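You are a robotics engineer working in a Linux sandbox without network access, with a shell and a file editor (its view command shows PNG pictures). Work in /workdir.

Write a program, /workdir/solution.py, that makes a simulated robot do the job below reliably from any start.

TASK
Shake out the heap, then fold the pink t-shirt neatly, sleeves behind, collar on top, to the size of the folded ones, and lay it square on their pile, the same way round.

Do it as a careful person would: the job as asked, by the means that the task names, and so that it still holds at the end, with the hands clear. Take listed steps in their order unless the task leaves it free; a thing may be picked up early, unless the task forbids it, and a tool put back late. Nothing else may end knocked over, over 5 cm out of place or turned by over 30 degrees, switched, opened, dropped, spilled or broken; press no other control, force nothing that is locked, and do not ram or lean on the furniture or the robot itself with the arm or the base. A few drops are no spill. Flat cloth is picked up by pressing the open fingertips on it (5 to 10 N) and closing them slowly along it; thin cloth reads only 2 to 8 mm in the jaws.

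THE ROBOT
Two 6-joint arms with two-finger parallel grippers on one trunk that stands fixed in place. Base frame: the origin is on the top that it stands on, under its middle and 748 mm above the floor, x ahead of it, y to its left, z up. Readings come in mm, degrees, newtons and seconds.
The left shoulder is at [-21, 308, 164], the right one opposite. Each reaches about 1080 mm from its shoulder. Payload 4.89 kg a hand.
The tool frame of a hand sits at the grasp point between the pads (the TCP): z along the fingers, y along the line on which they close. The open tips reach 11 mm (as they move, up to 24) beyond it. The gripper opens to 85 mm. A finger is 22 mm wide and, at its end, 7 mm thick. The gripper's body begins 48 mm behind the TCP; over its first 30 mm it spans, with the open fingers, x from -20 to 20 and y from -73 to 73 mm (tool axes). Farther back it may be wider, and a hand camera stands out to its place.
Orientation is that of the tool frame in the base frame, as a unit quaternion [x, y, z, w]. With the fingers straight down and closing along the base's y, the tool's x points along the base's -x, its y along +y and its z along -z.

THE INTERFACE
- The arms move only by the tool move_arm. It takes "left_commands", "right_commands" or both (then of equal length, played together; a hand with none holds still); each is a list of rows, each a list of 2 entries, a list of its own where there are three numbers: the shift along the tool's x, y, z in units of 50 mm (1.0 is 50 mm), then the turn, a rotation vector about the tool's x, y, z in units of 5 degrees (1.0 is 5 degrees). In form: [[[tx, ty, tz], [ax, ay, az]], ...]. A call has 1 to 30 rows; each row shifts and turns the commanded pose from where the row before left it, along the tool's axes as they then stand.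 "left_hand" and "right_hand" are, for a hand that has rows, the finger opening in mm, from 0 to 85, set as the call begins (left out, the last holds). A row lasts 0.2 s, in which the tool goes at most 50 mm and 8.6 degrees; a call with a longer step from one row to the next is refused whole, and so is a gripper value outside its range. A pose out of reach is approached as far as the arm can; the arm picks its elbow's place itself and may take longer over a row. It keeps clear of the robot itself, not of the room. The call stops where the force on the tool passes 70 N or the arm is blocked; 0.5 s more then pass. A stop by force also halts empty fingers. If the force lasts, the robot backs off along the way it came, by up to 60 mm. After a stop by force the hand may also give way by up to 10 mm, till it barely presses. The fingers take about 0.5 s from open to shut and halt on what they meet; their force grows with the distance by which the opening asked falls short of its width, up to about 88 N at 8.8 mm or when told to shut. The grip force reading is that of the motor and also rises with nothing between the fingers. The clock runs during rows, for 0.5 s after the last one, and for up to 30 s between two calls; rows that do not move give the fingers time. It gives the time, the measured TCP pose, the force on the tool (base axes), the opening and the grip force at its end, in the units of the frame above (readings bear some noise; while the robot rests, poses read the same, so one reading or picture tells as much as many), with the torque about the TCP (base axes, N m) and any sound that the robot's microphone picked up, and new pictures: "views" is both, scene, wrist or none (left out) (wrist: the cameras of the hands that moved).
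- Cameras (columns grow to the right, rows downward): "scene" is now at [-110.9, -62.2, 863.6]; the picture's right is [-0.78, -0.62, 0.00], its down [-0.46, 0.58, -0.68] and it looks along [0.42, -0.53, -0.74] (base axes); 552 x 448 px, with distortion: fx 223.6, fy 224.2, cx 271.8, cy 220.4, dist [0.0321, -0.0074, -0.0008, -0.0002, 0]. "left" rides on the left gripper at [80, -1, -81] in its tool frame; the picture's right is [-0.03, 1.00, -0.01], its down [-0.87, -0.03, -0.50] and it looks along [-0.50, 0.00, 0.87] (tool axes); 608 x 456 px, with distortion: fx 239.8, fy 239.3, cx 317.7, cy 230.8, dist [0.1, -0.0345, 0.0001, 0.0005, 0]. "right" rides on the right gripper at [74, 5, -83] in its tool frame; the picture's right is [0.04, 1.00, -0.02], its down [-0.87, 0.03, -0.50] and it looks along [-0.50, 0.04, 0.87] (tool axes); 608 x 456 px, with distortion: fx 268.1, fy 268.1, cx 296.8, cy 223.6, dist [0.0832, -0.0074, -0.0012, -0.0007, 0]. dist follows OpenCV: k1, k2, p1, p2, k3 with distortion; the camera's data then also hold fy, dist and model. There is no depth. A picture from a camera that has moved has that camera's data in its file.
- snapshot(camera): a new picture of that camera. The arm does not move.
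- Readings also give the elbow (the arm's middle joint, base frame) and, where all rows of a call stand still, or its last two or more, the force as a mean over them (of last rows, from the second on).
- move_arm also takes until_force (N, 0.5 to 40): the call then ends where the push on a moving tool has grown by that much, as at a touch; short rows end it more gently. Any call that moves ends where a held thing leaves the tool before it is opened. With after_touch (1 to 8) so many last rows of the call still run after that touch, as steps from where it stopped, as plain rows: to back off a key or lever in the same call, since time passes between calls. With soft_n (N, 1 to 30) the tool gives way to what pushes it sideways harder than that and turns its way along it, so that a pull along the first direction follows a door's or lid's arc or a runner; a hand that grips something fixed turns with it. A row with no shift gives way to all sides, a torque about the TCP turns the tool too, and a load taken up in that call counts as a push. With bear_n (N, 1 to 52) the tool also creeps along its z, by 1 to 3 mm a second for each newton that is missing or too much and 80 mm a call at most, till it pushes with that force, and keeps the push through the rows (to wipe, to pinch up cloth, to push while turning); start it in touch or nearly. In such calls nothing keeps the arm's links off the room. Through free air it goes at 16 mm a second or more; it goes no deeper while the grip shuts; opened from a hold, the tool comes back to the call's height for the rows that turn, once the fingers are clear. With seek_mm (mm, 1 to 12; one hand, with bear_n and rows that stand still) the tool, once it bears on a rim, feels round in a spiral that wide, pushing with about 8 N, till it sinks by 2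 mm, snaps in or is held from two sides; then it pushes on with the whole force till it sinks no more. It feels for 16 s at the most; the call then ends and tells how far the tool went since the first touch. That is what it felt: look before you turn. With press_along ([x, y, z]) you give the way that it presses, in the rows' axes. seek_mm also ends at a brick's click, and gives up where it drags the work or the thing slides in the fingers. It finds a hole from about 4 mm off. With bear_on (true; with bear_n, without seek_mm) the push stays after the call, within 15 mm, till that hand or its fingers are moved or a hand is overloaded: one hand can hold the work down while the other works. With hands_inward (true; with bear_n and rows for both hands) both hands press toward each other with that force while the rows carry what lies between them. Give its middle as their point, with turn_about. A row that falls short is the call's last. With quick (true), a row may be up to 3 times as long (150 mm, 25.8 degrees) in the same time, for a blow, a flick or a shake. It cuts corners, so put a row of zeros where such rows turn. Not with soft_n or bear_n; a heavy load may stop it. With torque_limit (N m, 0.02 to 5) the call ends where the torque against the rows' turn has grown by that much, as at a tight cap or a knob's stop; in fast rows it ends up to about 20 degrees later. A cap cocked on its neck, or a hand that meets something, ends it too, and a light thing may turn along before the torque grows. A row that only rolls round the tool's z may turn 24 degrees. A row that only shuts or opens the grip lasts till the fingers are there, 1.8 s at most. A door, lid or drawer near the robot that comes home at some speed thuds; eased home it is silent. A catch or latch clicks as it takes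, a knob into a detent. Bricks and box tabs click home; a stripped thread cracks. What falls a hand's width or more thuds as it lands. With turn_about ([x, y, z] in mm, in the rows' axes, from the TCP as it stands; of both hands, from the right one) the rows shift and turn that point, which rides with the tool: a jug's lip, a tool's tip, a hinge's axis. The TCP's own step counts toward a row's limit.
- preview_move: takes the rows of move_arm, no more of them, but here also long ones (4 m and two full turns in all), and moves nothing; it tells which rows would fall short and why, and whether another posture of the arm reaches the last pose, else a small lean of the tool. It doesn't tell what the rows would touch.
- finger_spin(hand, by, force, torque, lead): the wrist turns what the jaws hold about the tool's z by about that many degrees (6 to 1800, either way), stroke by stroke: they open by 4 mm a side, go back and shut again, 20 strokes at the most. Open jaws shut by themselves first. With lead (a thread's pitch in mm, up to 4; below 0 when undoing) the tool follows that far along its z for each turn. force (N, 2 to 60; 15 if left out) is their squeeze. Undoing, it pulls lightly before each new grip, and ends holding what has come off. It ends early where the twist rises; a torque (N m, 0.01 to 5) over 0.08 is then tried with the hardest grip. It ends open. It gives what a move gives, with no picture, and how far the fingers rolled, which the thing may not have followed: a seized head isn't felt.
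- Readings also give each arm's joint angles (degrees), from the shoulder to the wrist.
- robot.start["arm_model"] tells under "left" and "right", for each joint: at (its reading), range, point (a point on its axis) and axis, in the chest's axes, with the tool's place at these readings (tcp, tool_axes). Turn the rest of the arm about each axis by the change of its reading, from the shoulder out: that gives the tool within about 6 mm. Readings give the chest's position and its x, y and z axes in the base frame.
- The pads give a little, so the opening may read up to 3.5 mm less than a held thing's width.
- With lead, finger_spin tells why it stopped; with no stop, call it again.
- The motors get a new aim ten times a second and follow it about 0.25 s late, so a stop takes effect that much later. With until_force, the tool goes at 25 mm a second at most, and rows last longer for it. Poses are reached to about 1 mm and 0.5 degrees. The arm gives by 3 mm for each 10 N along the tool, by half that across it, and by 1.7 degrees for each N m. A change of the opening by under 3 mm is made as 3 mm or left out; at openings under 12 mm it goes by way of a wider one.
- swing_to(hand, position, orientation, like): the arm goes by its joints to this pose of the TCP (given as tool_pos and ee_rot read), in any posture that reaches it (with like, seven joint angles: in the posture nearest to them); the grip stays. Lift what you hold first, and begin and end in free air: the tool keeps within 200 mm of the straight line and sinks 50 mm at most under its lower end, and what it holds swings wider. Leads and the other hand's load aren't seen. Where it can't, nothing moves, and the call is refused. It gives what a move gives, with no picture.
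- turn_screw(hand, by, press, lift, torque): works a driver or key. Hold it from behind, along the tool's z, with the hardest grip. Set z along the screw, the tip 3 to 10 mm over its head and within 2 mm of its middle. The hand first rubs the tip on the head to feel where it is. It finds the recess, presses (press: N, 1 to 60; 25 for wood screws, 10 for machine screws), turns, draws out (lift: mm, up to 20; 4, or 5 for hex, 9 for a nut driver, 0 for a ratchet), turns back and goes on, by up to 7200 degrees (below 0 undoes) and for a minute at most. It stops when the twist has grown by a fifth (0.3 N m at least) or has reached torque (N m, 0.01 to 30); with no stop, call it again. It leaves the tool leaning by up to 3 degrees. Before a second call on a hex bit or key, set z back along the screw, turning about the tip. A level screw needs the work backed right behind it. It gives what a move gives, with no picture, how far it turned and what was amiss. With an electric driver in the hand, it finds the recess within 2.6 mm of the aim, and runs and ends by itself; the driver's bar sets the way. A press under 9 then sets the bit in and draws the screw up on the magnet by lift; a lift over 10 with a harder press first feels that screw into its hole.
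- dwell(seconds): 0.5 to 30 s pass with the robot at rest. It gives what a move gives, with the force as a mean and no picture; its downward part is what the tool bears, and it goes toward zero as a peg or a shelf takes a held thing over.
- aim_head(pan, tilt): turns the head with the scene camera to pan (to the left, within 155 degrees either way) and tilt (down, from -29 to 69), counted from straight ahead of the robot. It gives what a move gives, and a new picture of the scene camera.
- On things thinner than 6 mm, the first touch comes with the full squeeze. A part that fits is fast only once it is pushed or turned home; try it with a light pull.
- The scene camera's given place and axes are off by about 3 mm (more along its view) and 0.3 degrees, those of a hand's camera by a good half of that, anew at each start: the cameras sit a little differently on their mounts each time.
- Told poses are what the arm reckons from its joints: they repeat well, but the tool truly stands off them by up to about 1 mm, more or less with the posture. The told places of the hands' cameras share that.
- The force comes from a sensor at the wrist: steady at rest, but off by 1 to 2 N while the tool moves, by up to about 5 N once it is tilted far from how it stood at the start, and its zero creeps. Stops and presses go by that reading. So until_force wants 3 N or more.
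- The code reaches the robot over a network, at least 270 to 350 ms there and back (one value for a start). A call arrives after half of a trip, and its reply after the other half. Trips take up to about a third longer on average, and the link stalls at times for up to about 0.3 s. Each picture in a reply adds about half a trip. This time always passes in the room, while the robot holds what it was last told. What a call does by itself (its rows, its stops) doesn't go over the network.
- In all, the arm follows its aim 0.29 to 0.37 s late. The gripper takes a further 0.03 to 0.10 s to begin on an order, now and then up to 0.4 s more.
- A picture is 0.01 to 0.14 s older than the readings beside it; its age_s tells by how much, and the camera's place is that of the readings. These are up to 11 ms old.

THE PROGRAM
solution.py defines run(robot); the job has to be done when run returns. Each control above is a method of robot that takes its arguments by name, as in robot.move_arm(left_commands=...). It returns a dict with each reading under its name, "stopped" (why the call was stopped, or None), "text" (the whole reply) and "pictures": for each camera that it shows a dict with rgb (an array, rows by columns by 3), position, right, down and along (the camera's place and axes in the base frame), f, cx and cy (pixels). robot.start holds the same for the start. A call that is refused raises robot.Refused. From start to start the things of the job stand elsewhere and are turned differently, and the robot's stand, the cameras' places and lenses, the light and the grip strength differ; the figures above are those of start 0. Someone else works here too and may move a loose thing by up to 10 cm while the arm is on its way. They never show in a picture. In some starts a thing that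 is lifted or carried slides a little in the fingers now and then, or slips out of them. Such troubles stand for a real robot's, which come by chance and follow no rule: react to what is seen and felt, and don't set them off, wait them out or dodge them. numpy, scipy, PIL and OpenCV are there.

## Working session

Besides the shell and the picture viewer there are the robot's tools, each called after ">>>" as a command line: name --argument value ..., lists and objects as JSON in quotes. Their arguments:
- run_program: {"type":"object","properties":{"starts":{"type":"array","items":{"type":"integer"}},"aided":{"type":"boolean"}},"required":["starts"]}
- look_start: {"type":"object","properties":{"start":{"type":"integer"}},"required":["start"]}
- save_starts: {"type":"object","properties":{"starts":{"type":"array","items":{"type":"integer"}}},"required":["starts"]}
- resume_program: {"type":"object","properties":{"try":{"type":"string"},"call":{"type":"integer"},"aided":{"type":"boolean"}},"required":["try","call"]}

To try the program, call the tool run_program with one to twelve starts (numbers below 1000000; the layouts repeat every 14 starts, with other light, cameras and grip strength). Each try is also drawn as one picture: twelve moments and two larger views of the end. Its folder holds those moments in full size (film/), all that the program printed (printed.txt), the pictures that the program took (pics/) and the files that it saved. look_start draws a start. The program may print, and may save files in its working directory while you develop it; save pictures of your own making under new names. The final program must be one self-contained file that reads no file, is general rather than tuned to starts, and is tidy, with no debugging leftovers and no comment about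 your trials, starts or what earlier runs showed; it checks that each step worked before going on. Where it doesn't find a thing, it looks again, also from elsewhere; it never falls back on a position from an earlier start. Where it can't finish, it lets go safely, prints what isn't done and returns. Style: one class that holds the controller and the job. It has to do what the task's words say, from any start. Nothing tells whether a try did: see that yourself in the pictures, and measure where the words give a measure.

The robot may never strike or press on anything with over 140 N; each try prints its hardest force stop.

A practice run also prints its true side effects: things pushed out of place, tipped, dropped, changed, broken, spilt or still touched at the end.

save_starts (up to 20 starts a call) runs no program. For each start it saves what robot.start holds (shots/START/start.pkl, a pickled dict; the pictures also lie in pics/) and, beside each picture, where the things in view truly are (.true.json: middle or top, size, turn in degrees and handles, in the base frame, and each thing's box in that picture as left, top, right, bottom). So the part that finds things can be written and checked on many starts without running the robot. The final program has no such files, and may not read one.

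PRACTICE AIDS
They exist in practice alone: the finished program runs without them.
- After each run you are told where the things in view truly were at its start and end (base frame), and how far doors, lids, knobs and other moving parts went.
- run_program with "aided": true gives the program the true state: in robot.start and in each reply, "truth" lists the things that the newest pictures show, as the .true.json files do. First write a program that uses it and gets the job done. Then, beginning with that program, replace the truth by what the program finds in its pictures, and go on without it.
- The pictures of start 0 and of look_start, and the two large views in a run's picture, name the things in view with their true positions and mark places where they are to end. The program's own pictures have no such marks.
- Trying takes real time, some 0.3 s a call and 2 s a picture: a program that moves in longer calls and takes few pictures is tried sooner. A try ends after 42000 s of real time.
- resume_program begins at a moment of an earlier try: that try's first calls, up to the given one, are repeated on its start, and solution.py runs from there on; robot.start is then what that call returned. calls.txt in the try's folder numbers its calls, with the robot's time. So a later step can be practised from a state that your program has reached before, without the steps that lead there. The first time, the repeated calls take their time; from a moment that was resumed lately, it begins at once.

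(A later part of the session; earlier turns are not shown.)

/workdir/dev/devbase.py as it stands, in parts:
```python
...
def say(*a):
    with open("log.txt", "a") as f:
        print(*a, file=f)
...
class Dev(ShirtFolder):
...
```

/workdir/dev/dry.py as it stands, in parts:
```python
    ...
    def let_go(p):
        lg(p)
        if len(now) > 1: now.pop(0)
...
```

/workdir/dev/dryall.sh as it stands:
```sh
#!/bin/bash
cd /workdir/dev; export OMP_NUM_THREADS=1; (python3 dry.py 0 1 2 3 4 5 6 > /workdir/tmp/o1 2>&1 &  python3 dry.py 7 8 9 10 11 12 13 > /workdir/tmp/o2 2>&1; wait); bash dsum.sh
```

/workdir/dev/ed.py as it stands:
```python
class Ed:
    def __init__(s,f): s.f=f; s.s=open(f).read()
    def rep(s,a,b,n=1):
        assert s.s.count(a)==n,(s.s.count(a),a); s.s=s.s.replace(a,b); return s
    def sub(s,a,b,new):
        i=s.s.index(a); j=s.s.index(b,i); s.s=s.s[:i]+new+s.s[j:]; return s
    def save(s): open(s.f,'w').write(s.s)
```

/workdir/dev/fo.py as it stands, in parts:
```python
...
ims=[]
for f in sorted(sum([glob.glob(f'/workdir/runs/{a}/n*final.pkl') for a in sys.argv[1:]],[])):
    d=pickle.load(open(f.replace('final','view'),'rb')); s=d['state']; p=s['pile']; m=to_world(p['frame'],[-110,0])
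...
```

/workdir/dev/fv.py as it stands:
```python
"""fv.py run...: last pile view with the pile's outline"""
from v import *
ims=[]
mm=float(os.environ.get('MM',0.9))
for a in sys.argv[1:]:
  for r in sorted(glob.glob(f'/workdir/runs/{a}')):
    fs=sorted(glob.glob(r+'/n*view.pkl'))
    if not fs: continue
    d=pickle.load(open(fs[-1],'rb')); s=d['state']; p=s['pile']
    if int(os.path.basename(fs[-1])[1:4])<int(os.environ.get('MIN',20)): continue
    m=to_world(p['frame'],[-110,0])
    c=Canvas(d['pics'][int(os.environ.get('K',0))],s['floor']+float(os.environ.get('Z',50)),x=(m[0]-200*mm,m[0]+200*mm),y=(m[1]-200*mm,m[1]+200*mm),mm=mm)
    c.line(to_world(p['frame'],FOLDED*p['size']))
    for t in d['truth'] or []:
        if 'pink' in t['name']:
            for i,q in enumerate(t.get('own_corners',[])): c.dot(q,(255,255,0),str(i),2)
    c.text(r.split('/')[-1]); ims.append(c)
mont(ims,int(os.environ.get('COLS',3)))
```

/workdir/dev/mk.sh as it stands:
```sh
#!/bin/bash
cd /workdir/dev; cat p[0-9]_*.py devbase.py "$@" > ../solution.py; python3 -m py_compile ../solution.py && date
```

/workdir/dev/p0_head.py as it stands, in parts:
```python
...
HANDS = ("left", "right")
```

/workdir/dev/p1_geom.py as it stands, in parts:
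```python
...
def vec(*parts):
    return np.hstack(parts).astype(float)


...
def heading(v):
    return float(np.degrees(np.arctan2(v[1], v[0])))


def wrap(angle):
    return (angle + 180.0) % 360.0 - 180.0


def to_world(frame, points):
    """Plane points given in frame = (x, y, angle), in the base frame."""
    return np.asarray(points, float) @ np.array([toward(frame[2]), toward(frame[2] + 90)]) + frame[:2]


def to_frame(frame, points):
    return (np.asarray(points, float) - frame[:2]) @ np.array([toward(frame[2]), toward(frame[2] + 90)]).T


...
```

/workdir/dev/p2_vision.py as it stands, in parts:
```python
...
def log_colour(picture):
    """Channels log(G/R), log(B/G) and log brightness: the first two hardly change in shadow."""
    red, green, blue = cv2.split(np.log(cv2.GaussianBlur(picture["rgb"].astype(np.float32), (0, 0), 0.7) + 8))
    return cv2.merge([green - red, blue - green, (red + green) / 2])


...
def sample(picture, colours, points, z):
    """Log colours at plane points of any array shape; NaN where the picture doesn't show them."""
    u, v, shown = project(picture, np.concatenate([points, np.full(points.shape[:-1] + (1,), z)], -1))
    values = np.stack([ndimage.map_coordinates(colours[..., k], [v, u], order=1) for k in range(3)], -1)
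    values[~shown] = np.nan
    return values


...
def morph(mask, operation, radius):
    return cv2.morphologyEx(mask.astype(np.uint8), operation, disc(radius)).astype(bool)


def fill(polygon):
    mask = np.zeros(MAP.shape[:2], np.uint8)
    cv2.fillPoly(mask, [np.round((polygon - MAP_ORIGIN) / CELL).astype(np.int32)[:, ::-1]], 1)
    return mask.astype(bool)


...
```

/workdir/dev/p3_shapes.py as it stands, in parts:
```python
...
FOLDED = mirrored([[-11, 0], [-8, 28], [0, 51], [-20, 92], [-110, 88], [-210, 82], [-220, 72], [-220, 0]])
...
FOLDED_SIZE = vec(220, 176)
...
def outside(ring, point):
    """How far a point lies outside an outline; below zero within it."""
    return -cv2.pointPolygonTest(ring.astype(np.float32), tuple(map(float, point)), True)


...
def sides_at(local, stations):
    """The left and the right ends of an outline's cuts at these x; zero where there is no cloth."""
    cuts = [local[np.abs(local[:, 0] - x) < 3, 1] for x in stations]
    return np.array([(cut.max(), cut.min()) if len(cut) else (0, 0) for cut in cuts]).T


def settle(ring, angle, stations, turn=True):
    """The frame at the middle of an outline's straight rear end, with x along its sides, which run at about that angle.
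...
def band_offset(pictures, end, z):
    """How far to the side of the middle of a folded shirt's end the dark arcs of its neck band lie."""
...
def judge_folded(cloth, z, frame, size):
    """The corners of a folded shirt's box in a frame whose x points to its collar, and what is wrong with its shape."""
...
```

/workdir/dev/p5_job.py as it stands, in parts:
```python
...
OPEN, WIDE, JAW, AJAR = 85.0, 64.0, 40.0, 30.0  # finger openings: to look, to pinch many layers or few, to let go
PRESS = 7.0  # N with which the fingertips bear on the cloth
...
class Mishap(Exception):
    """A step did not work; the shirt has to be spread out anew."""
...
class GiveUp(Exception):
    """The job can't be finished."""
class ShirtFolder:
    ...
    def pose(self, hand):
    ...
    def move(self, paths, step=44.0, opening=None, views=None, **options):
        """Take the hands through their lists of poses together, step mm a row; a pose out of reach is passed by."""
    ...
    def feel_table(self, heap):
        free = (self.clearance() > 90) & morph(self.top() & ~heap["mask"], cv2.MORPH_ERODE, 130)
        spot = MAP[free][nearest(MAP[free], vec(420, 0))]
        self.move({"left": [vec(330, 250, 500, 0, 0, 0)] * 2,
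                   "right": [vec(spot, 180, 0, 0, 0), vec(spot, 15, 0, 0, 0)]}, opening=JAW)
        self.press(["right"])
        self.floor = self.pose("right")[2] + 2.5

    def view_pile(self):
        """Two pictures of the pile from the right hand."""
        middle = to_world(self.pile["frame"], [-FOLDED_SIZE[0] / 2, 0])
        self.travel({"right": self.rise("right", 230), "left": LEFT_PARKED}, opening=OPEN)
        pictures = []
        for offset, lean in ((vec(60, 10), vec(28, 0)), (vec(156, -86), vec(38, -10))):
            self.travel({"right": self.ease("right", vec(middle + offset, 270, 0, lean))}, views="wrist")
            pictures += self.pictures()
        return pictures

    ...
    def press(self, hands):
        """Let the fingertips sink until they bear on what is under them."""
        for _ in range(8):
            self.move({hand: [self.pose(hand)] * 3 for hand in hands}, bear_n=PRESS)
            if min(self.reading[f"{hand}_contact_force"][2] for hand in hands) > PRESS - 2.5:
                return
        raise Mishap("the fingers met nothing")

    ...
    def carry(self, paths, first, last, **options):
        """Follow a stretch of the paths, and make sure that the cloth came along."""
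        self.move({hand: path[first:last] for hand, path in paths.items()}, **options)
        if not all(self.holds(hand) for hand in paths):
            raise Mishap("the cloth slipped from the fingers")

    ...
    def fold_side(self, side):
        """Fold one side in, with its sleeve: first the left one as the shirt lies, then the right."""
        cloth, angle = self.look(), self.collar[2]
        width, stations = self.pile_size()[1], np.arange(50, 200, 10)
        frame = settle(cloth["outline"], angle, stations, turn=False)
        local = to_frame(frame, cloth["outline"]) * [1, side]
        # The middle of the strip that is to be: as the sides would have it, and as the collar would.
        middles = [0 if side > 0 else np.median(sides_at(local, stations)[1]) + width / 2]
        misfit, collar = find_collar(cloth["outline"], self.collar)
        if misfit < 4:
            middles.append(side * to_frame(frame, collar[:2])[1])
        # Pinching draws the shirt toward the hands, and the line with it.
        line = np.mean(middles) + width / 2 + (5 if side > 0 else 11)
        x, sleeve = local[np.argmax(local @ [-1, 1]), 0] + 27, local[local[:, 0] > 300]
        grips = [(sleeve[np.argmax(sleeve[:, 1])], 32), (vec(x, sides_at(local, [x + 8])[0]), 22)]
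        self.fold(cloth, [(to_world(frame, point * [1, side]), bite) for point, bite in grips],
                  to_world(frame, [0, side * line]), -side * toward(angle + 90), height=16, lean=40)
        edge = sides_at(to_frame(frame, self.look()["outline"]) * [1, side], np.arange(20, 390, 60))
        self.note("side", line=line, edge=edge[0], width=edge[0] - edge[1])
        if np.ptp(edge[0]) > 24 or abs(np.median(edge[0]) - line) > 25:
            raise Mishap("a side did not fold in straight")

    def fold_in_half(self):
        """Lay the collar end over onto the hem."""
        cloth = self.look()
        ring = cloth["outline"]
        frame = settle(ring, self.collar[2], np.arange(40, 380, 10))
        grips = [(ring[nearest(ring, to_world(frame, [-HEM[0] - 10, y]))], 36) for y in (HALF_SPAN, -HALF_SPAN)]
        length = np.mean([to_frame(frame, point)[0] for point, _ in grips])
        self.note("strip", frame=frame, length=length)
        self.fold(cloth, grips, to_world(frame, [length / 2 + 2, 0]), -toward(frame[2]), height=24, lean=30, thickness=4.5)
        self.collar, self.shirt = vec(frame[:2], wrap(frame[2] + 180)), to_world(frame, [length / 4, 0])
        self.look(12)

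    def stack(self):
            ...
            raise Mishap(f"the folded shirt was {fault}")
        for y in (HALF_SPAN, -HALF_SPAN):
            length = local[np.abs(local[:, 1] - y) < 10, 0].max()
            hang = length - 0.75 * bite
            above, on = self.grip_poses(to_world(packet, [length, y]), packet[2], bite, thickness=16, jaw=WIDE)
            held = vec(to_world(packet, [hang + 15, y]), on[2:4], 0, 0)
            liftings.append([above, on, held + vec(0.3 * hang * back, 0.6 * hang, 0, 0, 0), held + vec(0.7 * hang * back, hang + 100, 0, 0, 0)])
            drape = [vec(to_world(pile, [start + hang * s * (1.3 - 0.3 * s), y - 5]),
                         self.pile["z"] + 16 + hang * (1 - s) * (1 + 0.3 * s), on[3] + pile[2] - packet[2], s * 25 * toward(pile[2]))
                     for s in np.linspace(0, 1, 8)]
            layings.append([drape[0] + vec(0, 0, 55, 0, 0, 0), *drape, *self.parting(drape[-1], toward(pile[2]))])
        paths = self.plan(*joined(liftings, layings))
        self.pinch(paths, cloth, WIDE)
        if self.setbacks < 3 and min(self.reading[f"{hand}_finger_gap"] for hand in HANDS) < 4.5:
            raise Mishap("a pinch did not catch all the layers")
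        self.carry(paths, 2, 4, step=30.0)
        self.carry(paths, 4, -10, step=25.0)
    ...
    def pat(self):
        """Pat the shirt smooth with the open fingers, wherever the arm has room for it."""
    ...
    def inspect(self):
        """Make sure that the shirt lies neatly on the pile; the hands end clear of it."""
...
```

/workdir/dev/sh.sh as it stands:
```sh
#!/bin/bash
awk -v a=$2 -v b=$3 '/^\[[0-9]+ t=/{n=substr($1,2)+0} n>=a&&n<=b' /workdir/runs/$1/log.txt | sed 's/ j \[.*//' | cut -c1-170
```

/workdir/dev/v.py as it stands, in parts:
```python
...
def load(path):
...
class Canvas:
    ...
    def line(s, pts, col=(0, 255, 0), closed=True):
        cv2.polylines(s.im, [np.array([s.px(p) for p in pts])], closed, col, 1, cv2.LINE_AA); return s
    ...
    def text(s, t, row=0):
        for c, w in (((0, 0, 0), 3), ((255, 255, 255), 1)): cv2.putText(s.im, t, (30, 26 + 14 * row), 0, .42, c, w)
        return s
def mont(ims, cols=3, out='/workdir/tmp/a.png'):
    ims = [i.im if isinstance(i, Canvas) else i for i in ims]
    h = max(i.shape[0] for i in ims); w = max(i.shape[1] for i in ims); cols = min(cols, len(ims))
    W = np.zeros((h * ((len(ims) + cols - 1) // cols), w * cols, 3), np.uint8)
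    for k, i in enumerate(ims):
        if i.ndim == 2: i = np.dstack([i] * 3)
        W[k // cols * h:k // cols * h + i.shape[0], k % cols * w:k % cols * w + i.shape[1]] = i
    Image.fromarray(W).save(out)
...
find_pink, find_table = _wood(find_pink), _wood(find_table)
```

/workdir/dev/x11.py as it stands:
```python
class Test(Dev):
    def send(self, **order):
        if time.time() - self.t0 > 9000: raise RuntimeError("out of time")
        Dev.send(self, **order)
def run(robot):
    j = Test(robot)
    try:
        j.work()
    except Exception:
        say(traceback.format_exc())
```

```bash
cd /workdir/dev; sed -n 72,82p ../runs/021_start112/calls.txt | cut -c1-150; python3 - <<'E'
from v import *
d=pickle.load(open('/workdir/runs/021_start112/n067_hover.pkl','rb')); s=d['state']
paths={h:p.tolist() for h,p in d['kw']['paths'].items()}
for h,p in d['kw']['paths'].items(): print(h,p[-12:].round().astype(int).tolist())
print(s['pile'],s['floor'])
open('x15.py','w').write(f'''
class Test(Dev):
    def send(self, **order):
        order["views"] = "wrist"
        Dev.send(self, **order)
        for t in self.reading.get("truth") or []:
            say("      Y", t["name"][:14], t["centre"], t["corners"], t["top_z"])
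def run(robot):
    j = Test(robot)
    paths = {{h: np.array(p) for h, p in {paths}.items()}}
    j.floor = {s['floor']}; j.table = np.array({s['table'].tolist()}); j.place = np.array({s['place'].tolist()})
    j.pile = dict(frame=np.array({s['pile']['frame'].tolist()}), size=np.array({s['pile']['size'].tolist()}), z={s['pile']['z']})
    j.wood = {{h: np.array(w) for h, w in {({h:w.tolist() for h,w in s['wood'].items()})}.items()}}
    try:
        j.carry(paths, -10, -6, step=20.0)
        j.carry(paths, -6, -2, step=20.0)
        j.let_go(paths)
        j.pat()
        j.inspect()
    except Exception:
        say(traceback.format_exc())
''')
E
./mk.sh x15.py
```

```text
72 262.7 s move_arm
73 268.7 s move_arm
74 272.0 s move_arm
75 277.6 s move_arm
76 280.9 s move_arm
77 284.3 s move_arm
78 287.4 s move_arm
79 290.4 s move_arm
80 295.0 s move_arm
81 298.2 s move_arm
82 305.2 s move_arm
left [[72, 241, 248, -82, -10, -1], [9, 265, 245, -100, -9, -3], [9, 265, 190, -100, -9, -3], [37, 260, 174, -100, -6, -4], [62, 256, 155, -100, -13, -8], [86, 252, 135, -100, -9, -9], [108, 248, 113, -100, 18, -12], [128, 245, 89, -100, 25, -9], [146, 241, 62, -100, 31, -5], [163, 239, 34, -100, 31, 3], [187, 234, 49, -100, 31, 3], [207, 231, 149, -100, 19, 6]]
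right [[91, 110, 263, 98, 6, -8], [-13, 135, 260, 80, 8, -6], [-13, 135, 205, 80, 8, -6], [17, 130, 187, 80, 7, -10], [45, 125, 167, 80, 10, -11], [71, 120, 145, 80, 14, -11], [95, 116, 120, 80, 12, -12], [117, 112, 94, 80, 16, -13], [137, 109, 65, 80, 19, -13], [155, 106, 34, 80, 23, -14], [179, 102, 49, 80, 23, -14], [199, 98, 149, 80, 11, -12]]
{'frame': array([209.8, 168.6,  -9.8]), 'size': array([1., 1.]), 'z': np.float64(18.421287257032066), 'contrast': np.float64(0.36521185311417675), 'band': np.float32(0.064151436)} -6.7995860041399645
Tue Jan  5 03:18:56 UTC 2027
```

>>> resume_program --try "021_start112" --call 75 --aided true

```text
start 112: the program ran to its end; ended at 318 s after 11 calls; force stops 0; side effects: none; picture: runs/022_start112/film.png
truly, at the start (base frame, mm): pink t-shirt middle [313.0, -429.0, 23.0], its own corners (two of the hem, then the upper outer ends) [[319.0, -508.0, -7.0], [309.0, -435.0, -7.0], [410.0, -377.0, -7.0], [237.0, -485.0, -7.0]], the middle of its top edge [334.0, -344.0, -3.0], 20% lying open
truly, at the end (base frame, mm): pink t-shirt middle [98.0, 193.0, 45.0], its own corners (two of the hem, then the upper outer ends) [[187.0, 202.0, 40.0], [79.0, 102.0, 33.0], [114.0, 217.0, 57.0], [88.0, 196.0, 53.0]], the middle of its top edge [213.0, 169.0, 34.0], 25% lying open; folded yellow t-shirt middle [124.0, 173.0, 20.0]; folded purple t-shirt middle [108.0, 179.0, 1.0]
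```

```bash
cd /workdir/dev; grep -v 'purple\|T c' ../runs/022_start112/log.txt | sed 's/ j \[.*//; s/\.0\b//g' | cut -c1-150
```

```text
[1 t=280.7 real=1268] rows=9 {'views': 'wrist'} 
     left [86, 252, 135, -100, -9, -9] F [0.5, 0, 0] gap 7.2 9.3
     right [71, 119, 144, 80, 14, -11] F [-0.8, 0.3, 0] gap 4 54.1
      Y pink t-shirt [40, 216, 77] [[99, 272, 125], [-19, 313, 56], [-13, 128, 49], [76, 109, 161]] 187
      Y folded yellow  [103, 186, 21] [[3, 273, 22], [-23, 137, 22], [172, 78, 28], [207, 260, 29]] 32
[2 t=284 real=1329] rows=10 {'views': 'wrist'} 
     left [163, 238, 35, -100, 31, 4] F [-1.5, -0.1, 2.6] gap 7.2 10.2
     right [154, 106, 34, 80, 23, -14] F [-1.2, 0.4, 0.2] gap 4 54.3
      Y pink t-shirt [88, 205, 50] [[24, 301, 60], [12, 137, 42], [161, 95, 49], [186, 257, 68]] 82
      Y folded yellow  [105, 185, 20] [[7, 274, 18], [-22, 137, 13], [174, 77, 27], [211, 260, 10]] 32
[3 t=287.2 real=1376] rows=8 {'left_hand': 30, 'right_hand': 30, 'views': 'wrist'} 
     left [206, 231, 149, -99, 18, 6] F [-0.5, 0.2, 0.1] gap 30 0.1
     right [200, 98, 149, 80, 11, -12] F [-0.6, 0.2, -0.9] gap 30 0.1
      Y pink t-shirt [99, 192, 49] [[217, 247, 44], [24, 282, 54], [34, 109, 47], [212, 91, 33]] 80
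      Y folded yellow  [124, 173, 20] [[217, 259, 25], [13, 250, 18], [7, 109, 24], [207, 73, 24]] 32
[4 t=290.4 real=1393] rows=9 {'views': 'wrist'} 
     left [351, 250, 429, -90, 0, 0] F [-0.4, -0.3, 0.3] gap 30 0
     right [349, -50, 430, 90, 0, 0] F [-0.5, -0.3, -1] gap 30 0
      Y pink t-shirt [99, 192, 49] [[217, 247, 44], [24, 282, 54], [34, 109, 47], [212, 91, 33]] 80
[5 t=295.2 real=1405] rows=14 {'left_hand': 85, 'right_hand': 85, 'views': 'wrist'} 
     left [29, 121, 680, 0, 0, 0] F [0.4, 0.1, 0.3] gap 85.2 0
     right [351, -50, 300, 0, 0, 0] F [-0.4, 0.5, 0.1] gap 85.2 0
      Y pink t-shirt [99, 192, 49] [[217, 247, 44], [24, 282, 54], [34, 109, 47], [212, 91, 33]] 80
      Y folded yellow  [124, 173, 20] [[217, 259, 25], [13, 250, 18], [7, 109, 24], [207, 73, 24]] 32
[6 t=298.9 real=1408] rows=11 {'views': 'wrist'} 
     right [38, 178, 143, -10, 24, -4] F [-0.9, 0.5, -0.4] gap 85.2 0.1
      Y pink t-shirt [99, 192, 49] [[217, 247, 44], [24, 282, 54], [34, 109, 47], [212, 91, 33]] 80
      Y folded yellow  [124, 173, 20] [[217, 259, 25], [13, 250, 18], [7, 109, 24], [207, 73, 24]] 32
[7 t=306.2 real=1461] rows=30 {'views': 'wrist'} 
     right [95, 209, 35, -10, 25, -4] F [-1, 0.7, 0.9] gap 85.2 0.1
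      Y pink t-shirt [98, 193, 43] [[218, 247, 43], [24, 286, 51], [32, 110, 45], [210, 91, 33]] 69
      Y folded yellow  [124, 173, 20] [[217, 259, 25], [13, 250, 18], [7, 109, 24], [207, 73, 23]] 32
[8 t=311.4 real=1494] rows=20 {'views': 'wrist'} 
     right [147, 199, 90, -10, 25, -4] F [-1.2, 0.4, -1.3] gap 85.2 0
      Y pink t-shirt [98, 193, 45] [[218, 248, 41], [22, 287, 48], [30, 110, 43], [210, 91, 33]] 71
      Y folded yellow  [124, 173, 20] [[217, 259, 25], [13, 250, 18], [7, 109, 23], [207, 73, 24]] 32
[9 t=313.4 real=1496] rows=4 {'right_hand': 85, 'left_hand': 85, 'views': 'wrist'} 
     left [30, 120, 680, 0, 0, 0] F [0.3, 0.1, 0.4] gap 85.2 0.1
     right [147, 200, 223, -10, 25, -4] F [-0.7, 0.3, -0.8] gap 85.2 0
      Y pink t-shirt [98, 193, 45] [[218, 248, 41], [22, 287, 48], [30, 110, 43], [210, 91, 33]] 71
      Y folded yellow  [124, 173, 20] [[217, 259, 25], [13, 250, 18], [7, 109, 23], [207, 73, 24]] 32
[10 t=315.3 real=1499] rows=3 {'views': 'wrist'} 
     right [161, 197, 270, 0, 28, 0] F [-0.8, 0.7, -1.3] gap 85.2 0
      Y pink t-shirt [98, 193, 45] [[218, 248, 41], [22, 287, 48], [30, 110, 43], [210, 91, 33]] 71
      Y folded yellow  [124, 173, 20] [[217, 259, 25], [13, 250, 18], [7, 109, 23], [207, 73, 24]] 32
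[11 t=317.6 real=1501] rows=5 {'views': 'wrist'} 
     right [258, 101, 270, 0, 38, -10] F [-1.2, 0.8, -0.5] gap 85.2 0.1
      Y pink t-shirt [98, 193, 45] [[218, 248, 41], [22, 287, 48], [30, 110, 43], [210, 91, 33]] 71
      Y folded yellow  [124, 173, 20] [[217, 259, 25], [13, 250, 18], [7, 109, 23], [207, 73, 24]] 32
NOTE 11 final {'off': [[5, -4], [22, -6]], 'fault': 'not square'}
Traceback (most recent call last):
  File "solution.py", line 1321, in run
    j.inspect()
    ~~~~~~~~~^^
  File "solution.py", line 1203, in inspect
    raise Mishap(f"on the pile, the shirt was {fault or 'out of line'}")
<run_path>.Mishap: on the pile, the shirt was not square
```

```bash
cd /workdir/dev; python3 - <<'E'
from ed import Ed
Ed('x15.py').sub('        j.let_go(paths)','    except','''        j.move({h: [j.pose(h)] * 2 for h in HANDS}, opening=AJAR)
        j.move({h: [(j.pose(h) + p[-2]) / 2] for h, p in paths.items()})
        j.move({h: [p[-2]] for h, p in paths.items()})
        j.move({h: [p[-1]] for h, p in paths.items()}, step=25.0)
''').save()
E
./mk.sh x15.py; cat > ys.sh <<'E'
#!/bin/bash
grep -v 'purple\|T c' /workdir/runs/$1*/log.txt | sed 's/ j \[.*//; s/\.0\b//g; s/folded //; s/ t-shirt//; s/, /,/g' | cut -c1-130
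E
chmod +x ys.sh
```

```text
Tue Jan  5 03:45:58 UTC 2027
```

>>> resume_program --try "021_start112" --call 75 --aided true

```text
start 112: the program ran to its end; ended at 292 s after 6 calls; force stops 0; side effects: none; picture: runs/023_start112/film.png
truly, at the start (base frame, mm): pink t-shirt middle [313.0, -429.0, 23.0], its own corners (two of the hem, then the upper outer ends) [[319.0, -508.0, -7.0], [309.0, -435.0, -7.0], [410.0, -377.0, -7.0], [237.0, -485.0, -7.0]], the middle of its top edge [334.0, -344.0, -3.0], 20% lying open
truly, at the end (base frame, mm): pink t-shirt middle [97.0, 193.0, 50.0], its own corners (two of the hem, then the upper outer ends) [[187.0, 201.0, 41.0], [79.0, 104.0, 33.0], [115.0, 217.0, 67.0], [88.0, 197.0, 61.0]], the middle of its top edge [214.0, 170.0, 34.0], 25% lying open; folded yellow t-shirt middle [123.0, 174.0, 20.0]; folded purple t-shirt middle [109.0, 178.0, 1.0]
```

```bash
cd /workdir/dev; ./ys.sh 023 | tail -25
```

```text
[2 t=284 real=173] rows=10 {'views': 'wrist'} 
     left [162,238,35,-100,31,4] F [-1,0.1,2.4] gap 7.2 10.2
     right [154,106,34,80,23,-14] F [-1.2,0.2,0.1] gap 4 54.3
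      Y pink [87,205,50] [[23,300,60],[12,137,42],[161,95,49],[186,257,68]] 82
      Y yellow  [105,185,20] [[7,274,18],[-22,137,24],[174,77,27],[210,260,10]] 32
[3 t=286 real=196] rows=2 {'left_hand': 30,'right_hand': 30,'views': 'wrist'} 
     left [162,238,35,-100,31,4] F [-0.4,-0.4,1.1] gap 30 0.1
     right [154,106,34,81,23,-14] F [-0.8,0,-0.6] gap 30 0.1
      Y pink [82,207,50] [[18,304,55],[9,132,47],[173,93,45],[193,252,64]] 80
      Y yellow  [105,186,20] [[4,274,23],[-22,137,23],[178,77,24],[210,261,25]] 32
[4 t=287.6 real=209] rows=1 {'views': 'wrist'} 
     left [176,236,42,-100,31,4] F [-1,0.2,0.7] gap 30 0
     right [166,104,41,80,23,-14] F [-1.3,0.3,-0.6] gap 30 0
      Y pink [84,205,50] [[18,302,56],[12,129,47],[183,93,48],[198,251,60]] 80
      Y yellow  [107,185,20] [[4,273,16],[-19,134,13],[193,75,29],[209,260,9]] 33
[5 t=289.1 real=221] rows=1 {'views': 'wrist'} 
     left [187,234,49,-100,31,3] F [-1,0.3,0.9] gap 30 0
     right [180,102,50,80,23,-14] F [-1.1,0.4,-0.9] gap 30 0
      Y pink [88,202,50] [[16,295,56],[21,122,46],[195,95,53],[202,252,57]] 80
      Y yellow  [114,181,21] [[208,262,26],[4,265,18],[-9,124,24],[207,74,39]] 43
[6 t=291.4 real=238] rows=5 {'views': 'wrist'} 
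     left [207,231,150,-100,19,6] F [-0.6,-0.2,0.7] gap 30 0
     right [199,98,149,81,11,-12] F [-0.6,0,-1.1] gap 30 0
      Y pink [97,193,50] [[215,249,45],[22,284,54],[33,111,47],[210,93,33]] 80
      Y yellow  [123,174,20] [[215,260,25],[12,252,18],[5,111,24],[206,73,24]] 32
```

```bash
cd /workdir/dev; python3 - <<'E'
from ed import Ed
Ed('x15.py').sub('        j.move({h: [j.pose(h)] * 2','    except','''        j.let_go(paths)
        j.pat()
        j.view_pile()
''').rep('    try:\n','    for p in paths.values(): p[-10:, 2] += 9 * np.clip(np.arange(10) / 7, 0, 1)\n    try:\n').save()
E
./mk.sh x15.py
```

```text
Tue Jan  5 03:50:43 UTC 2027
```

>>> resume_program --try "021_start112" --call 75 --aided true

```text
start 112: the program ran to its end; ended at 317 s after 11 calls; force stops 0; side effects: none; picture: runs/024_start112/film.png
truly, at the start (base frame, mm): pink t-shirt middle [313.0, -429.0, 23.0], its own corners (two of the hem, then the upper outer ends) [[319.0, -508.0, -7.0], [309.0, -435.0, -7.0], [410.0, -377.0, -7.0], [237.0, -485.0, -7.0]], the middle of its top edge [334.0, -344.0, -3.0], 20% lying open
truly, at the end (base frame, mm): pink t-shirt middle [80.0, 208.0, 46.0], its own corners (two of the hem, then the upper outer ends) [[173.0, 206.0, 39.0], [51.0, 120.0, 33.0], [99.0, 230.0, 60.0], [70.0, 212.0, 53.0]], the middle of its top edge [193.0, 170.0, 34.0], 25% lying open; folded yellow t-shirt middle [103.0, 186.0, 20.0]; folded purple t-shirt middle [108.0, 179.0, 1.0]
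```

```bash
cd /workdir/dev; ./ys.sh 024 | sed -n 6,15p; MIN=0 python3 fv.py '024*' '022*'
```

```text
[2 t=283.6 real=139] rows=9 {'views': 'wrist'} 
     left [162,239,44,-100,31,4] F [-1.1,0.1,1.7] gap 7.2 9.8
     right [155,106,44,80,23,-14] F [-0.9,0.3,-0.3] gap 4 54.3
      Y pink [86,205,53] [[21,300,59],[11,136,43],[162,95,59],[186,258,77]] 91
      Y yellow  [104,185,21] [[5,273,18],[-22,137,24],[173,77,28],[209,260,28]] 32
[3 t=286.8 real=171] rows=8 {'left_hand': 30,'right_hand': 30,'views': 'wrist'} 
     left [206,231,158,-100,18,6] F [-0.7,-0.2,0.7] gap 30 0.1
     right [199,98,158,80,11,-12] F [-0.8,-0.1,-1.2] gap 30 0.1
      Y pink [81,207,51] [[16,303,54],[8,131,48],[180,93,41],[205,250,50]] 81
      Y yellow  [103,186,21] [[3,274,23],[-23,137,22],[172,78,28],[208,260,11]] 32
```

View /workdir/tmp/a.png

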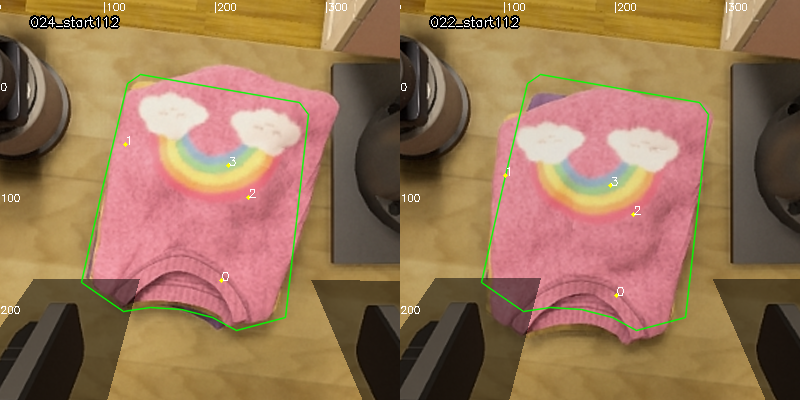

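```bash
cd /workdir/dev; cat > t8.py <<'E'
from v import *
A=[]
for f in sorted(sum([glob.glob(f'/workdir/runs/{a}/n*final.pkl') for a in sys.argv[1:]],[])):
    d=pickle.load(open(f.replace('final','view'),'rb')); s=d['state']; p=s['pile']
    T={t['name'].replace('folded ','')[:4]:t for t in d['truth'] or []}
    if 'pink' not in T: continue
    o=[]
    for dz in (22,32):
        cl=find_pink(d['pics'],p['z']+dz,morph(fill(to_world(p['frame'],FOLDED*p['size'])),cv2.MORPH_DILATE,60))
        o.append([round(outside(cl['outline'],c[:2])) for c in sorted(T['pink']['corners'],key=lambda c:heading(to_frame(p['frame'],c[:2])+[110,0]))])
    A.append(o)
    g=lambda k: (lambda q:vec(q.min(0),q.max(0)).round().astype(int).tolist())(to_frame(p['frame'],np.array(T[k]['corners'])[:,:2])) if k in T else ''
    cl=find_pink(d['pics'],p['z']+22,morph(fill(to_world(p['frame'],FOLDED*p['size'])),cv2.MORPH_DILATE,60))
    print(f[18:26],o,'true',g('pink'),'mine',judge_folded(cl,p['z']+36,p['frame'],vec(220,186))[0].round().astype(int).ravel().tolist(),'Y',g('yell'),'P',g('purp'))
print(np.mean(A,0))
E
python3 t8.py '019*' '022*'
```

```text
start62/ [[1, 1, 4, -2], [4, 0, 8, 2]] true [-211, -103, -28, 90] mine [-221, -101, 1, 94] Y [-222, -98, -13, 89] P [-218, -105, -4, 79]
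start63/ [[-3, 2, 7, -2], [1, 5, 9, 2]] true [-208, -86, -7, 79] mine [-216, -90, 1, 84] Y [-219, -94, -12, 91] P [-215, -103, -4, 82]
start64/ [[1, 1, -3, 0], [-1, 0, 2, 7]] true [-202, -91, -9, 85] mine [-207, -97, 7, 86] Y [-222, -98, -15, 88] P [-218, -108, -6, 78]
start66/ [[-6, 1, 0, 0], [-1, 0, 4, 7]] true [-197, -92, -10, 95] mine [-207, -100, 6, 94] Y [-221, -94, -16, 92] P [-218, -104, 18, 69]
start67/ [[-2, -1, 6, 3], [2, -2, 8, 9]] true [-203, -106, -15, 90] mine [-216, -111, 0, 90] Y [-221, -95, -15, 91] P [-218, -104, -6, 80]
start68/ [[-4, 3, 5, 0], [1, 0, 5, 6]] true [-208, -95, -17, 87] mine [-217, -100, 3, 88] Y [-220, -94, -14, 91] P [-217, -104, -5, 81]
start69/ [[5, 2, 0, -4], [1, 0, 3, 0]] true [-207, -86, -13, 86] mine [-222, -90, 5, 91] Y [-220, -96, -13, 91] P [-216, -105, -5, 80]
start70/ [[-4, -3, -1, 4], [-2, -5, 2, 10]] true [-210, -92, -5, 92] mine [-215, -96, 12, 93] Y [-225, -95, -19, 90] P [-222, -105, -10, 80]
start71/ [[0, 1, 1, 3], [2, 0, 1, 8]] true [-207, -101, 10, 86] mine [-211, -102, 13, 90] Y [-215, -93, -4, 92] P [-220, -105, -7, 80]
start72/ [[-2, 2, 9, -4], [0, 2, 15, 2]] true [-210, -90, -11, 85] mine [-218, -102, 1, 94] Y [-221, -96, -14, 90] P [-218, -106, -5, 80]
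start73/ [[-2, 1, 3, 0], [1, 1, 5, 3]] true [-209, -96, -20, 90] mine [-220, -102, 7, 92] Y [-222, -95, -15, 92] P [-219, -104, 18, 69]
start112 [[-4, 0, 2, 0], [0, -1, 6, 4]] true [-205, -88, 13, 85] mine [-213, -98, 22, 88] Y [-208, -95, 13, 90] P [-220, -105, -8, 80]
[[-1.7  0.8  2.8 -0.2]
 [ 0.7  0.   5.7  5. ]]
```

```bash
cd /workdir/dev; cat > fo.py <<'E'
from v import *
ims=[]
for f in sorted(sum([glob.glob(f'/workdir/runs/{a}/n*final.pkl') for a in sys.argv[1:]],[])):
    d=pickle.load(open(f.replace('final','view'),'rb')); s=d['state']; p=s['pile']; m=to_world(p['frame'],[-110,0])
    cl=find_pink(d['pics'],p['z']+22,morph(fill(to_world(p['frame'],FOLDED*p['size'])),cv2.MORPH_DILATE,60))
    L,W=p['size']*FOLDED_SIZE+[5,10]; box,fault=judge_folded(cl,p['z']+36,p['frame'],vec(L,W))
    fr=settle(cl['outline'],p['frame'][2],np.arange(20,180,10)); lo=to_frame(fr,cl['outline']); l,r=sides_at(lo,np.arange(20,180,10))
    st=[lo[:,1].max()-np.median(l),np.median(r)-lo[:,1].min(),-lo[:,0].min()]
    c=Canvas(d['pics'][0],p['z']+22,x=(m[0]-160,m[0]+160),y=(m[1]-160,m[1]+160),mm=1.1); c.line(cl['outline']); c.text(f[14:31]); ims.append(c)
    t=str((box-[[-L,-W/2],[0,W/2]]).round().astype(int).ravel())+fault; c.text(t,1)
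    end=vec(to_world(p['frame'],[box[1,0],box[:,1].mean()]),p['frame'][2])
    print(f[14:31],t,'stick',np.round(st).astype(int),'turn',round(wrap(fr[2]-p['frame'][2])),'fill',round(cl['area']/np.prod(np.ptp(lo,axis=0)),2),'band',band_offset(d['pics'],end,p['z']+36))
mont(ims,5)
E
python3 fo.py '018*' '019*' '021*'
```

```text
018_start48/n092_ [-6  0 -2 -2] stick [1 3 2] turn 0 fill 0.9 band -8
018_start49/n105_ [-10  -2   8  -7] stick [1 1 2] turn 1 fill 0.91 band 6
018_start50/n089_ [12  4  0  5] stick [6 1 5] turn -5 fill 0.85 band 20
018_start51/n141_ [-1 -8 -5  5] stick [4 7 5] turn -3 fill 0.83 band 0
018_start52/n092_ [-3 -9 -2  4] stick [ 7 22 46] turn -10 fill 0.58 band 8
018_start53/n094_ [-5  3 -2  8] stick [0 1 0] turn -5 fill 0.92 band -4
018_start54/n103_ [ 4 -4  7 -3] stick [5 4 5] turn 1 fill 0.88 band -6
018_start54/n222_ [ 5 -7  0 -1] stick [2 2 4] turn 1 fill 0.89 band 18
018_start55/n095_ [ 6 -8  6 -4] stick [2 9 2] turn -2 fill 0.86 band 22
018_start55/n230_ [ 2  3 -3 -6] stick [3 2 2] turn 0 fill 0.92 band 2
018_start56/n094_ [-3 -3  3 -3] stick [3 1 2] turn -1 fill 0.89 band 4
018_start57/n105_ [8 5 2 5] stick [6 7 4] turn -1 fill 0.84 band -24
018_start58/n096_ [ 5  2  4 -3] stick [6 2 2] turn -2 fill 0.9 band 10
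018_start59/n133_ [-3  5 -4 -6] stick [1 1 1] turn -2 fill 0.9 band 10
019_start62/n198_ [-2 -8  1  1] stick [1 5 3] turn 0 fill 0.89 band 10
019_start63/n099_ [ 1  2  1 -8] stick [3 2 1] turn -1 fill 0.9 band -2
019_start64/n085_ [14 -3  7 -7] stick [5 3 1] turn 1 fill 0.84 band 12
019_start66/n132_ [10 -7  6  1] stick [2 2 2] turn 0 fill 0.88 band 4
019_start67/n105_ [  4 -18   0  -3] stick [1 2 4] turn 0 fill 0.86 band 4
019_start68/n084_ [ 1 -7  3 -4] stick [ 2  2 30] turn 2 fill 0.71 band 22
019_start69/n121_ [-5  3  5 -1] stick [5 1 3] turn -1 fill 0.9 band 6
019_start70/n093_ [ 5 -2 12 -1] stick [3 5 2] turn -2 fill 0.87 band -4
019_start71/n084_ [ 8 -9 13 -3] stick [7 5 2] turn 7 fill 0.86 band 16
019_start72/n253_ [ 2 -8  1  0] stick [3 6 3] turn 0 fill 0.87 band 16
019_start73/n192_ [ 4 -7  7 -2] stick [1 2 2] turn 0 fill 0.89 band -4
021_start112/n086 [ 5 -4 21 -6]not square stick [2 7 5] turn -4 fill 0.82 band 8
021_start112/n204 [-7 -7  1  1] stick [3 3 2] turn 0 fill 0.88 band 10
021_start113/n098 [ 3 -7  2  4] stick [1 4 1] turn 1 fill 0.9 band -2
021_start114/n092 [ 7 -5 -2  7] stick [7 1 1] turn -1 fill 0.9 band -2
021_start115/n122 [-8 -2  9 -2] stick [5 2 3] turn -2 fill 0.86 band 12
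021_start116/n118 [ 1 -4  3 -2] stick [2 4 6] turn -2 fill 0.88 band 4
021_start117/n083 [ 6  2 12  2] stick [4 3 1] turn -2 fill 0.87 band -6
021_start118/n108 [ 1 -3  0 -5] stick [4 3 3] turn -2 fill 0.89 band -6
021_start119/n087 [-3 -9  1 15]of the wrong size stick [5 6 7] turn -4 fill 0.81 band 2
021_start120/n096 [ 8 -4 12  2] stick [3 5 2] turn 1 fill 0.86 band 2
021_start123/n096 [ 6 -2 -1 -6] stick [2 3 2] turn -1 fill 0.9 band -12
021_start124/n087 [ 2 -3  4  6] stick [2 1 2] turn 0 fill 0.88 band -6
021_start125/n092 [ 5  5  8 -6] stick [4 2 2] turn 0 fill 0.86 band -2
```

```bash
cd /workdir/dev; python3 fo.py '018_start52' '019_start68' 021_start119 018_start57 018_start50 >/dev/null
```

```text
(no output)
```

View /workdir/tmp/a.png

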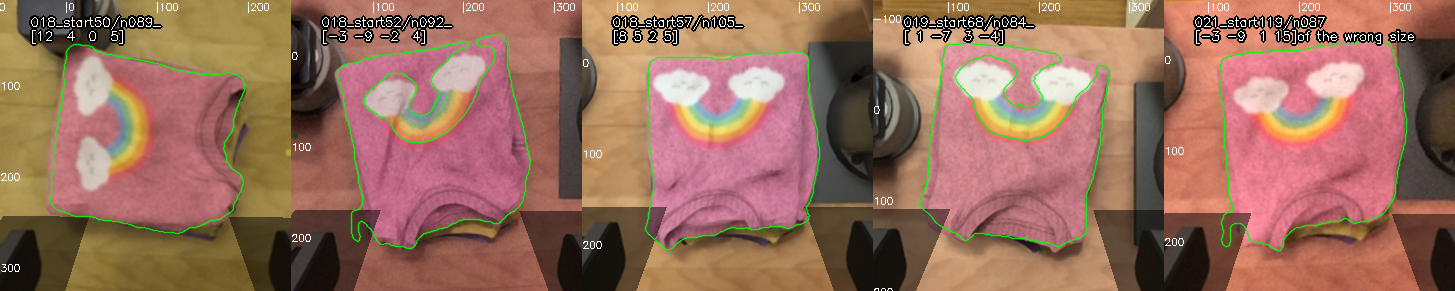

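```bash
cd /workdir/dev; python3 - <<'E'
from v import *
ims=[]
for a in ('018_start52','021_start119','019_start68'):
    f=sorted(glob.glob(f'/workdir/runs/{a}/n*final.pkl'))[0]
    d=pickle.load(open(f.replace('final','view'),'rb')); p=d['state']['pile']; m=to_world(p['frame'],[-110,0])
    for q in d['pics']:
        cl=find_pink([q],p['z']+22,morph(fill(to_world(p['frame'],FOLDED*p['size'])),cv2.MORPH_DILATE,60))
        c=Canvas(q,p['z']+22,x=(m[0]-200,m[0]+200),y=(m[1]-200,m[1]+200),mm=1.5); c.line(cl['outline']); c.text(str((q['wood']*100).round())); ims.append(c)
        lc=log_colour(q); print(a,'wood near',(np.nanmedian(sample(q,lc,to_world(p['frame'],[[x,-130] for x in range(-150,0,10)]),0),0)*100).round(),'cloth',(np.nanmedian(sample(q,lc,to_world(p['frame'],[[-90,y] for y in range(-60,60,10)]),p['z']+30),0)*100).round(),'white',(100*(lambda v:v[np.argsort(-v[:,2])[:8]].mean(0))(sample(q,lc,to_world(p['frame'],[[x,y] for y in range(-70,70,10) for x in (-190,-180,-170)]),p['z']+30))).round())
mont(ims,6)
E
```

```text
018_start52 wood near [-44. -13. 489.] cloth [-58.  23. 499.] white [-10.  -0. 535.]
018_start52 wood near [-41. -11. 497.] cloth [-58.  23. 500.] white [ -9.  -0. 540.]
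021_start119 wood near [-48. -20. 513.] cloth [-60.  12. 514.] white [-14.  -3. 549.]
021_start119 wood near [-46. -19. 519.] cloth [-59.  12. 515.] white [ -9.  -3. 553.]
019_start68 wood near [-26. -24. 506.] cloth [-43.   6. 514.] white [ -0.  -4. 551.]
019_start68 wood near [-21. -21. 516.] cloth [-42.   6. 521.] white [  0.  -4. 554.]
```

View /workdir/tmp/a.png

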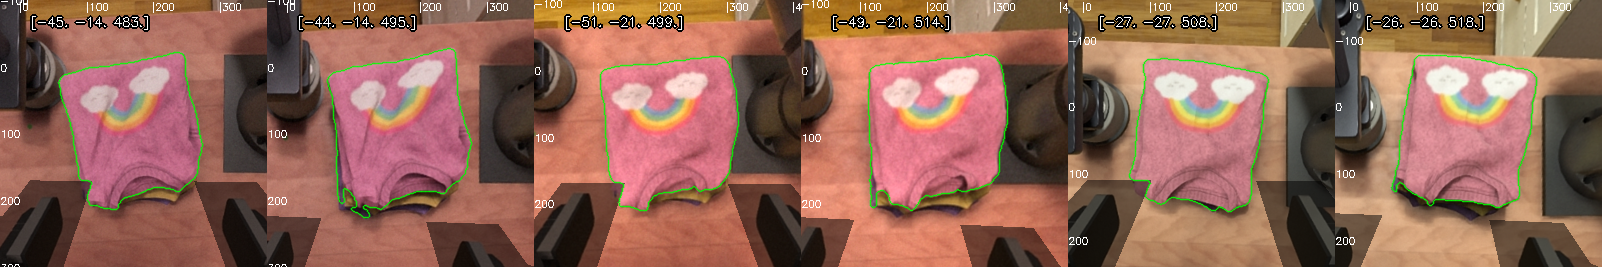

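```bash
cd /workdir/dev; python3 - <<'E'
from ed import Ed
e=Ed('p5_job.py')
e.rep('((vec(60, 10), vec(28, 0))','((vec(95, 10), vec(28, 0))')
e.rep('self.pile["z"] + 16 + hang * (1 - s)','self.pile["z"] + 16 + 9 * s + hang * (1 - s)')
e.rep('length / 2 + 2, 0]','length / 2 + 6, 0]')
e.rep('(5 if side > 0 else 11)','(4 if side > 0 else 10)')
e.rep('''        """Let the fingertips sink until they bear on what is under them."""''','''        """Let the fingertips sink until they bear on what is under them; whether they came to."""''')
e.rep('''> PRESS - 2.5:
                return
        raise Mishap("the fingers met nothing")''','''> PRESS - 2.5:
                return True
        return False''')
e.rep('''        self.press(["right"])
''','''        if not self.press(["right"]):
            raise GiveUp("the table's top was not felt")
''')
e.save()
E
./mk.sh x11.py; END=1 ./dryall.sh 2>&1 | tail -20; for s in 54 55; do grep -A14 "confirmed': True" ../runs/018_start$s/log.txt | grep -B0 -A12 "hover.*area': 3[0-9][0-9][0-9][0-9]\.\(.*\)confirmed': True" | grep 'right \[' | sed 's/ j \[.*//' | awk -F, '$3>20 && $3<70' | head -5; done; ./sh.sh 021_start112 93 102 | grep right | grep -v rows
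```

```text
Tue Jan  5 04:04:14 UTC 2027

start 0 [ 330. -220. -108.]; fold 92/7; stack 191/7; trail 10/0; ;
start 1 [ 340. -220. -105.]; fold 91/7; stack 421/66; W carry stack 6 29 ; trail 10/0; ;
start 2 [ 320. -220. -111.]; fold 90/6; stack 402/9; trail 22/0; ;
start 3 [ 350. -260. -114.]; fold 96/7; stack 165/5; trail 15/0; ;
start 4 [ 330. -230. -105.]; fold 92/7; stack 356/33; W carry stack 3 39 ; trail 10/0; ;
start 5 [ 340. -200. -108.]; fold 90/6; stack 374/10; trail 30/0; ;
start 6 [ 380. -320. -108.]; fold 254/9; stack 134/2; trail 10/0; ;
start 7 [ 340. -230. -105.]; fold 92/7; stack 339/13; trail 10/0; ;
start 8 [ 390. -290. -105.]; fold 137/9; stack 182/7; trail 10/0; ;
start 9 [ 330. -220. -108.]; fold 92/7; stack 282/8; trail 10/0; ;
start 10 [ 340. -240. -105.]; fold 93/8; stack 184/7; trail 10/0; ;
start 11 [ 300. -240. -96.]; fold 260/115; W pinch fold 3 15 ; W press pinch 3 27 ; W pinch fold 3 27 ; W carry fold 2 42 ; stack 448/10; trail 19/0; ;
start 12 [ 320. -240. -102.]; fold 98/8; stack 314/16; W carry stack 1 29 ; trail 19/0; ;
start 13 [ 310. -220. -120.]; fold 88/5; stack 203/19; W carry stack 1 39 ; trail 39/0; ;
     right [276, 190, 61, -90, 0, 0] F [-0.6, 0.2, 0.4] gap 29.6 0.0
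     right [276, 190, 54, -90, 0, 0] F [-0.7, -0.1, 0.2] gap 29.6 0.0
     right [276, 190, 46, -90, 0, 0] F [-0.2, 0.1, 0.9] gap 29.6 0.1
     right [276, 190, 42, -90, 0, 0] F [-0.1, -0.1, 1.4] gap 29.6 0.7
     right [276, 190, 38, -90, 0, 0] F [-0.6, 0.2, 1.5] gap 29.6 0.0
     right [171, 124, 48, -90, 0, 0] F [-0.2, 0.1, -0.3] gap 29.5 0.1
     right [171, 124, 40, -90, 0, 0] F [-0.4, 0.5, 0.0] gap 29.5 0.1
     right [171, 124, 33, -90, 0, 0] F [-0.3, 0.8, 0.7] gap 29.5 0.2
     right [171, 124, 26, -90, 0, 0] F [-0.3, 0.4, 1.0] gap 29.5 0.1
     right [171, 124, 21, -90, 0, 0] F [-0.5, 0.0, 1.9] gap 29.5 0.3
     right [171, 124, 18, -90, 0, 0] F [-0.1, 0.5, 2.5] gap 29.5 0.3
     right [172, 124, 16, -90, 0, 0] F [-1.0, 0.2, 4.4] gap 29.5 0.6
     right [172, 124, 15, -90, 0, 0] F [-1.0, -0.1, 5.2] gap 29.5 0.8
     right [171, 124, 13, -90, 0, 0] F [-0.5, 0.5, 6.7] gap 2.4 11.8
     right [395, -17, 235, -90, 0, 0] F [-0.3, 0.6, -0.8] gap 2.4 11.0
```

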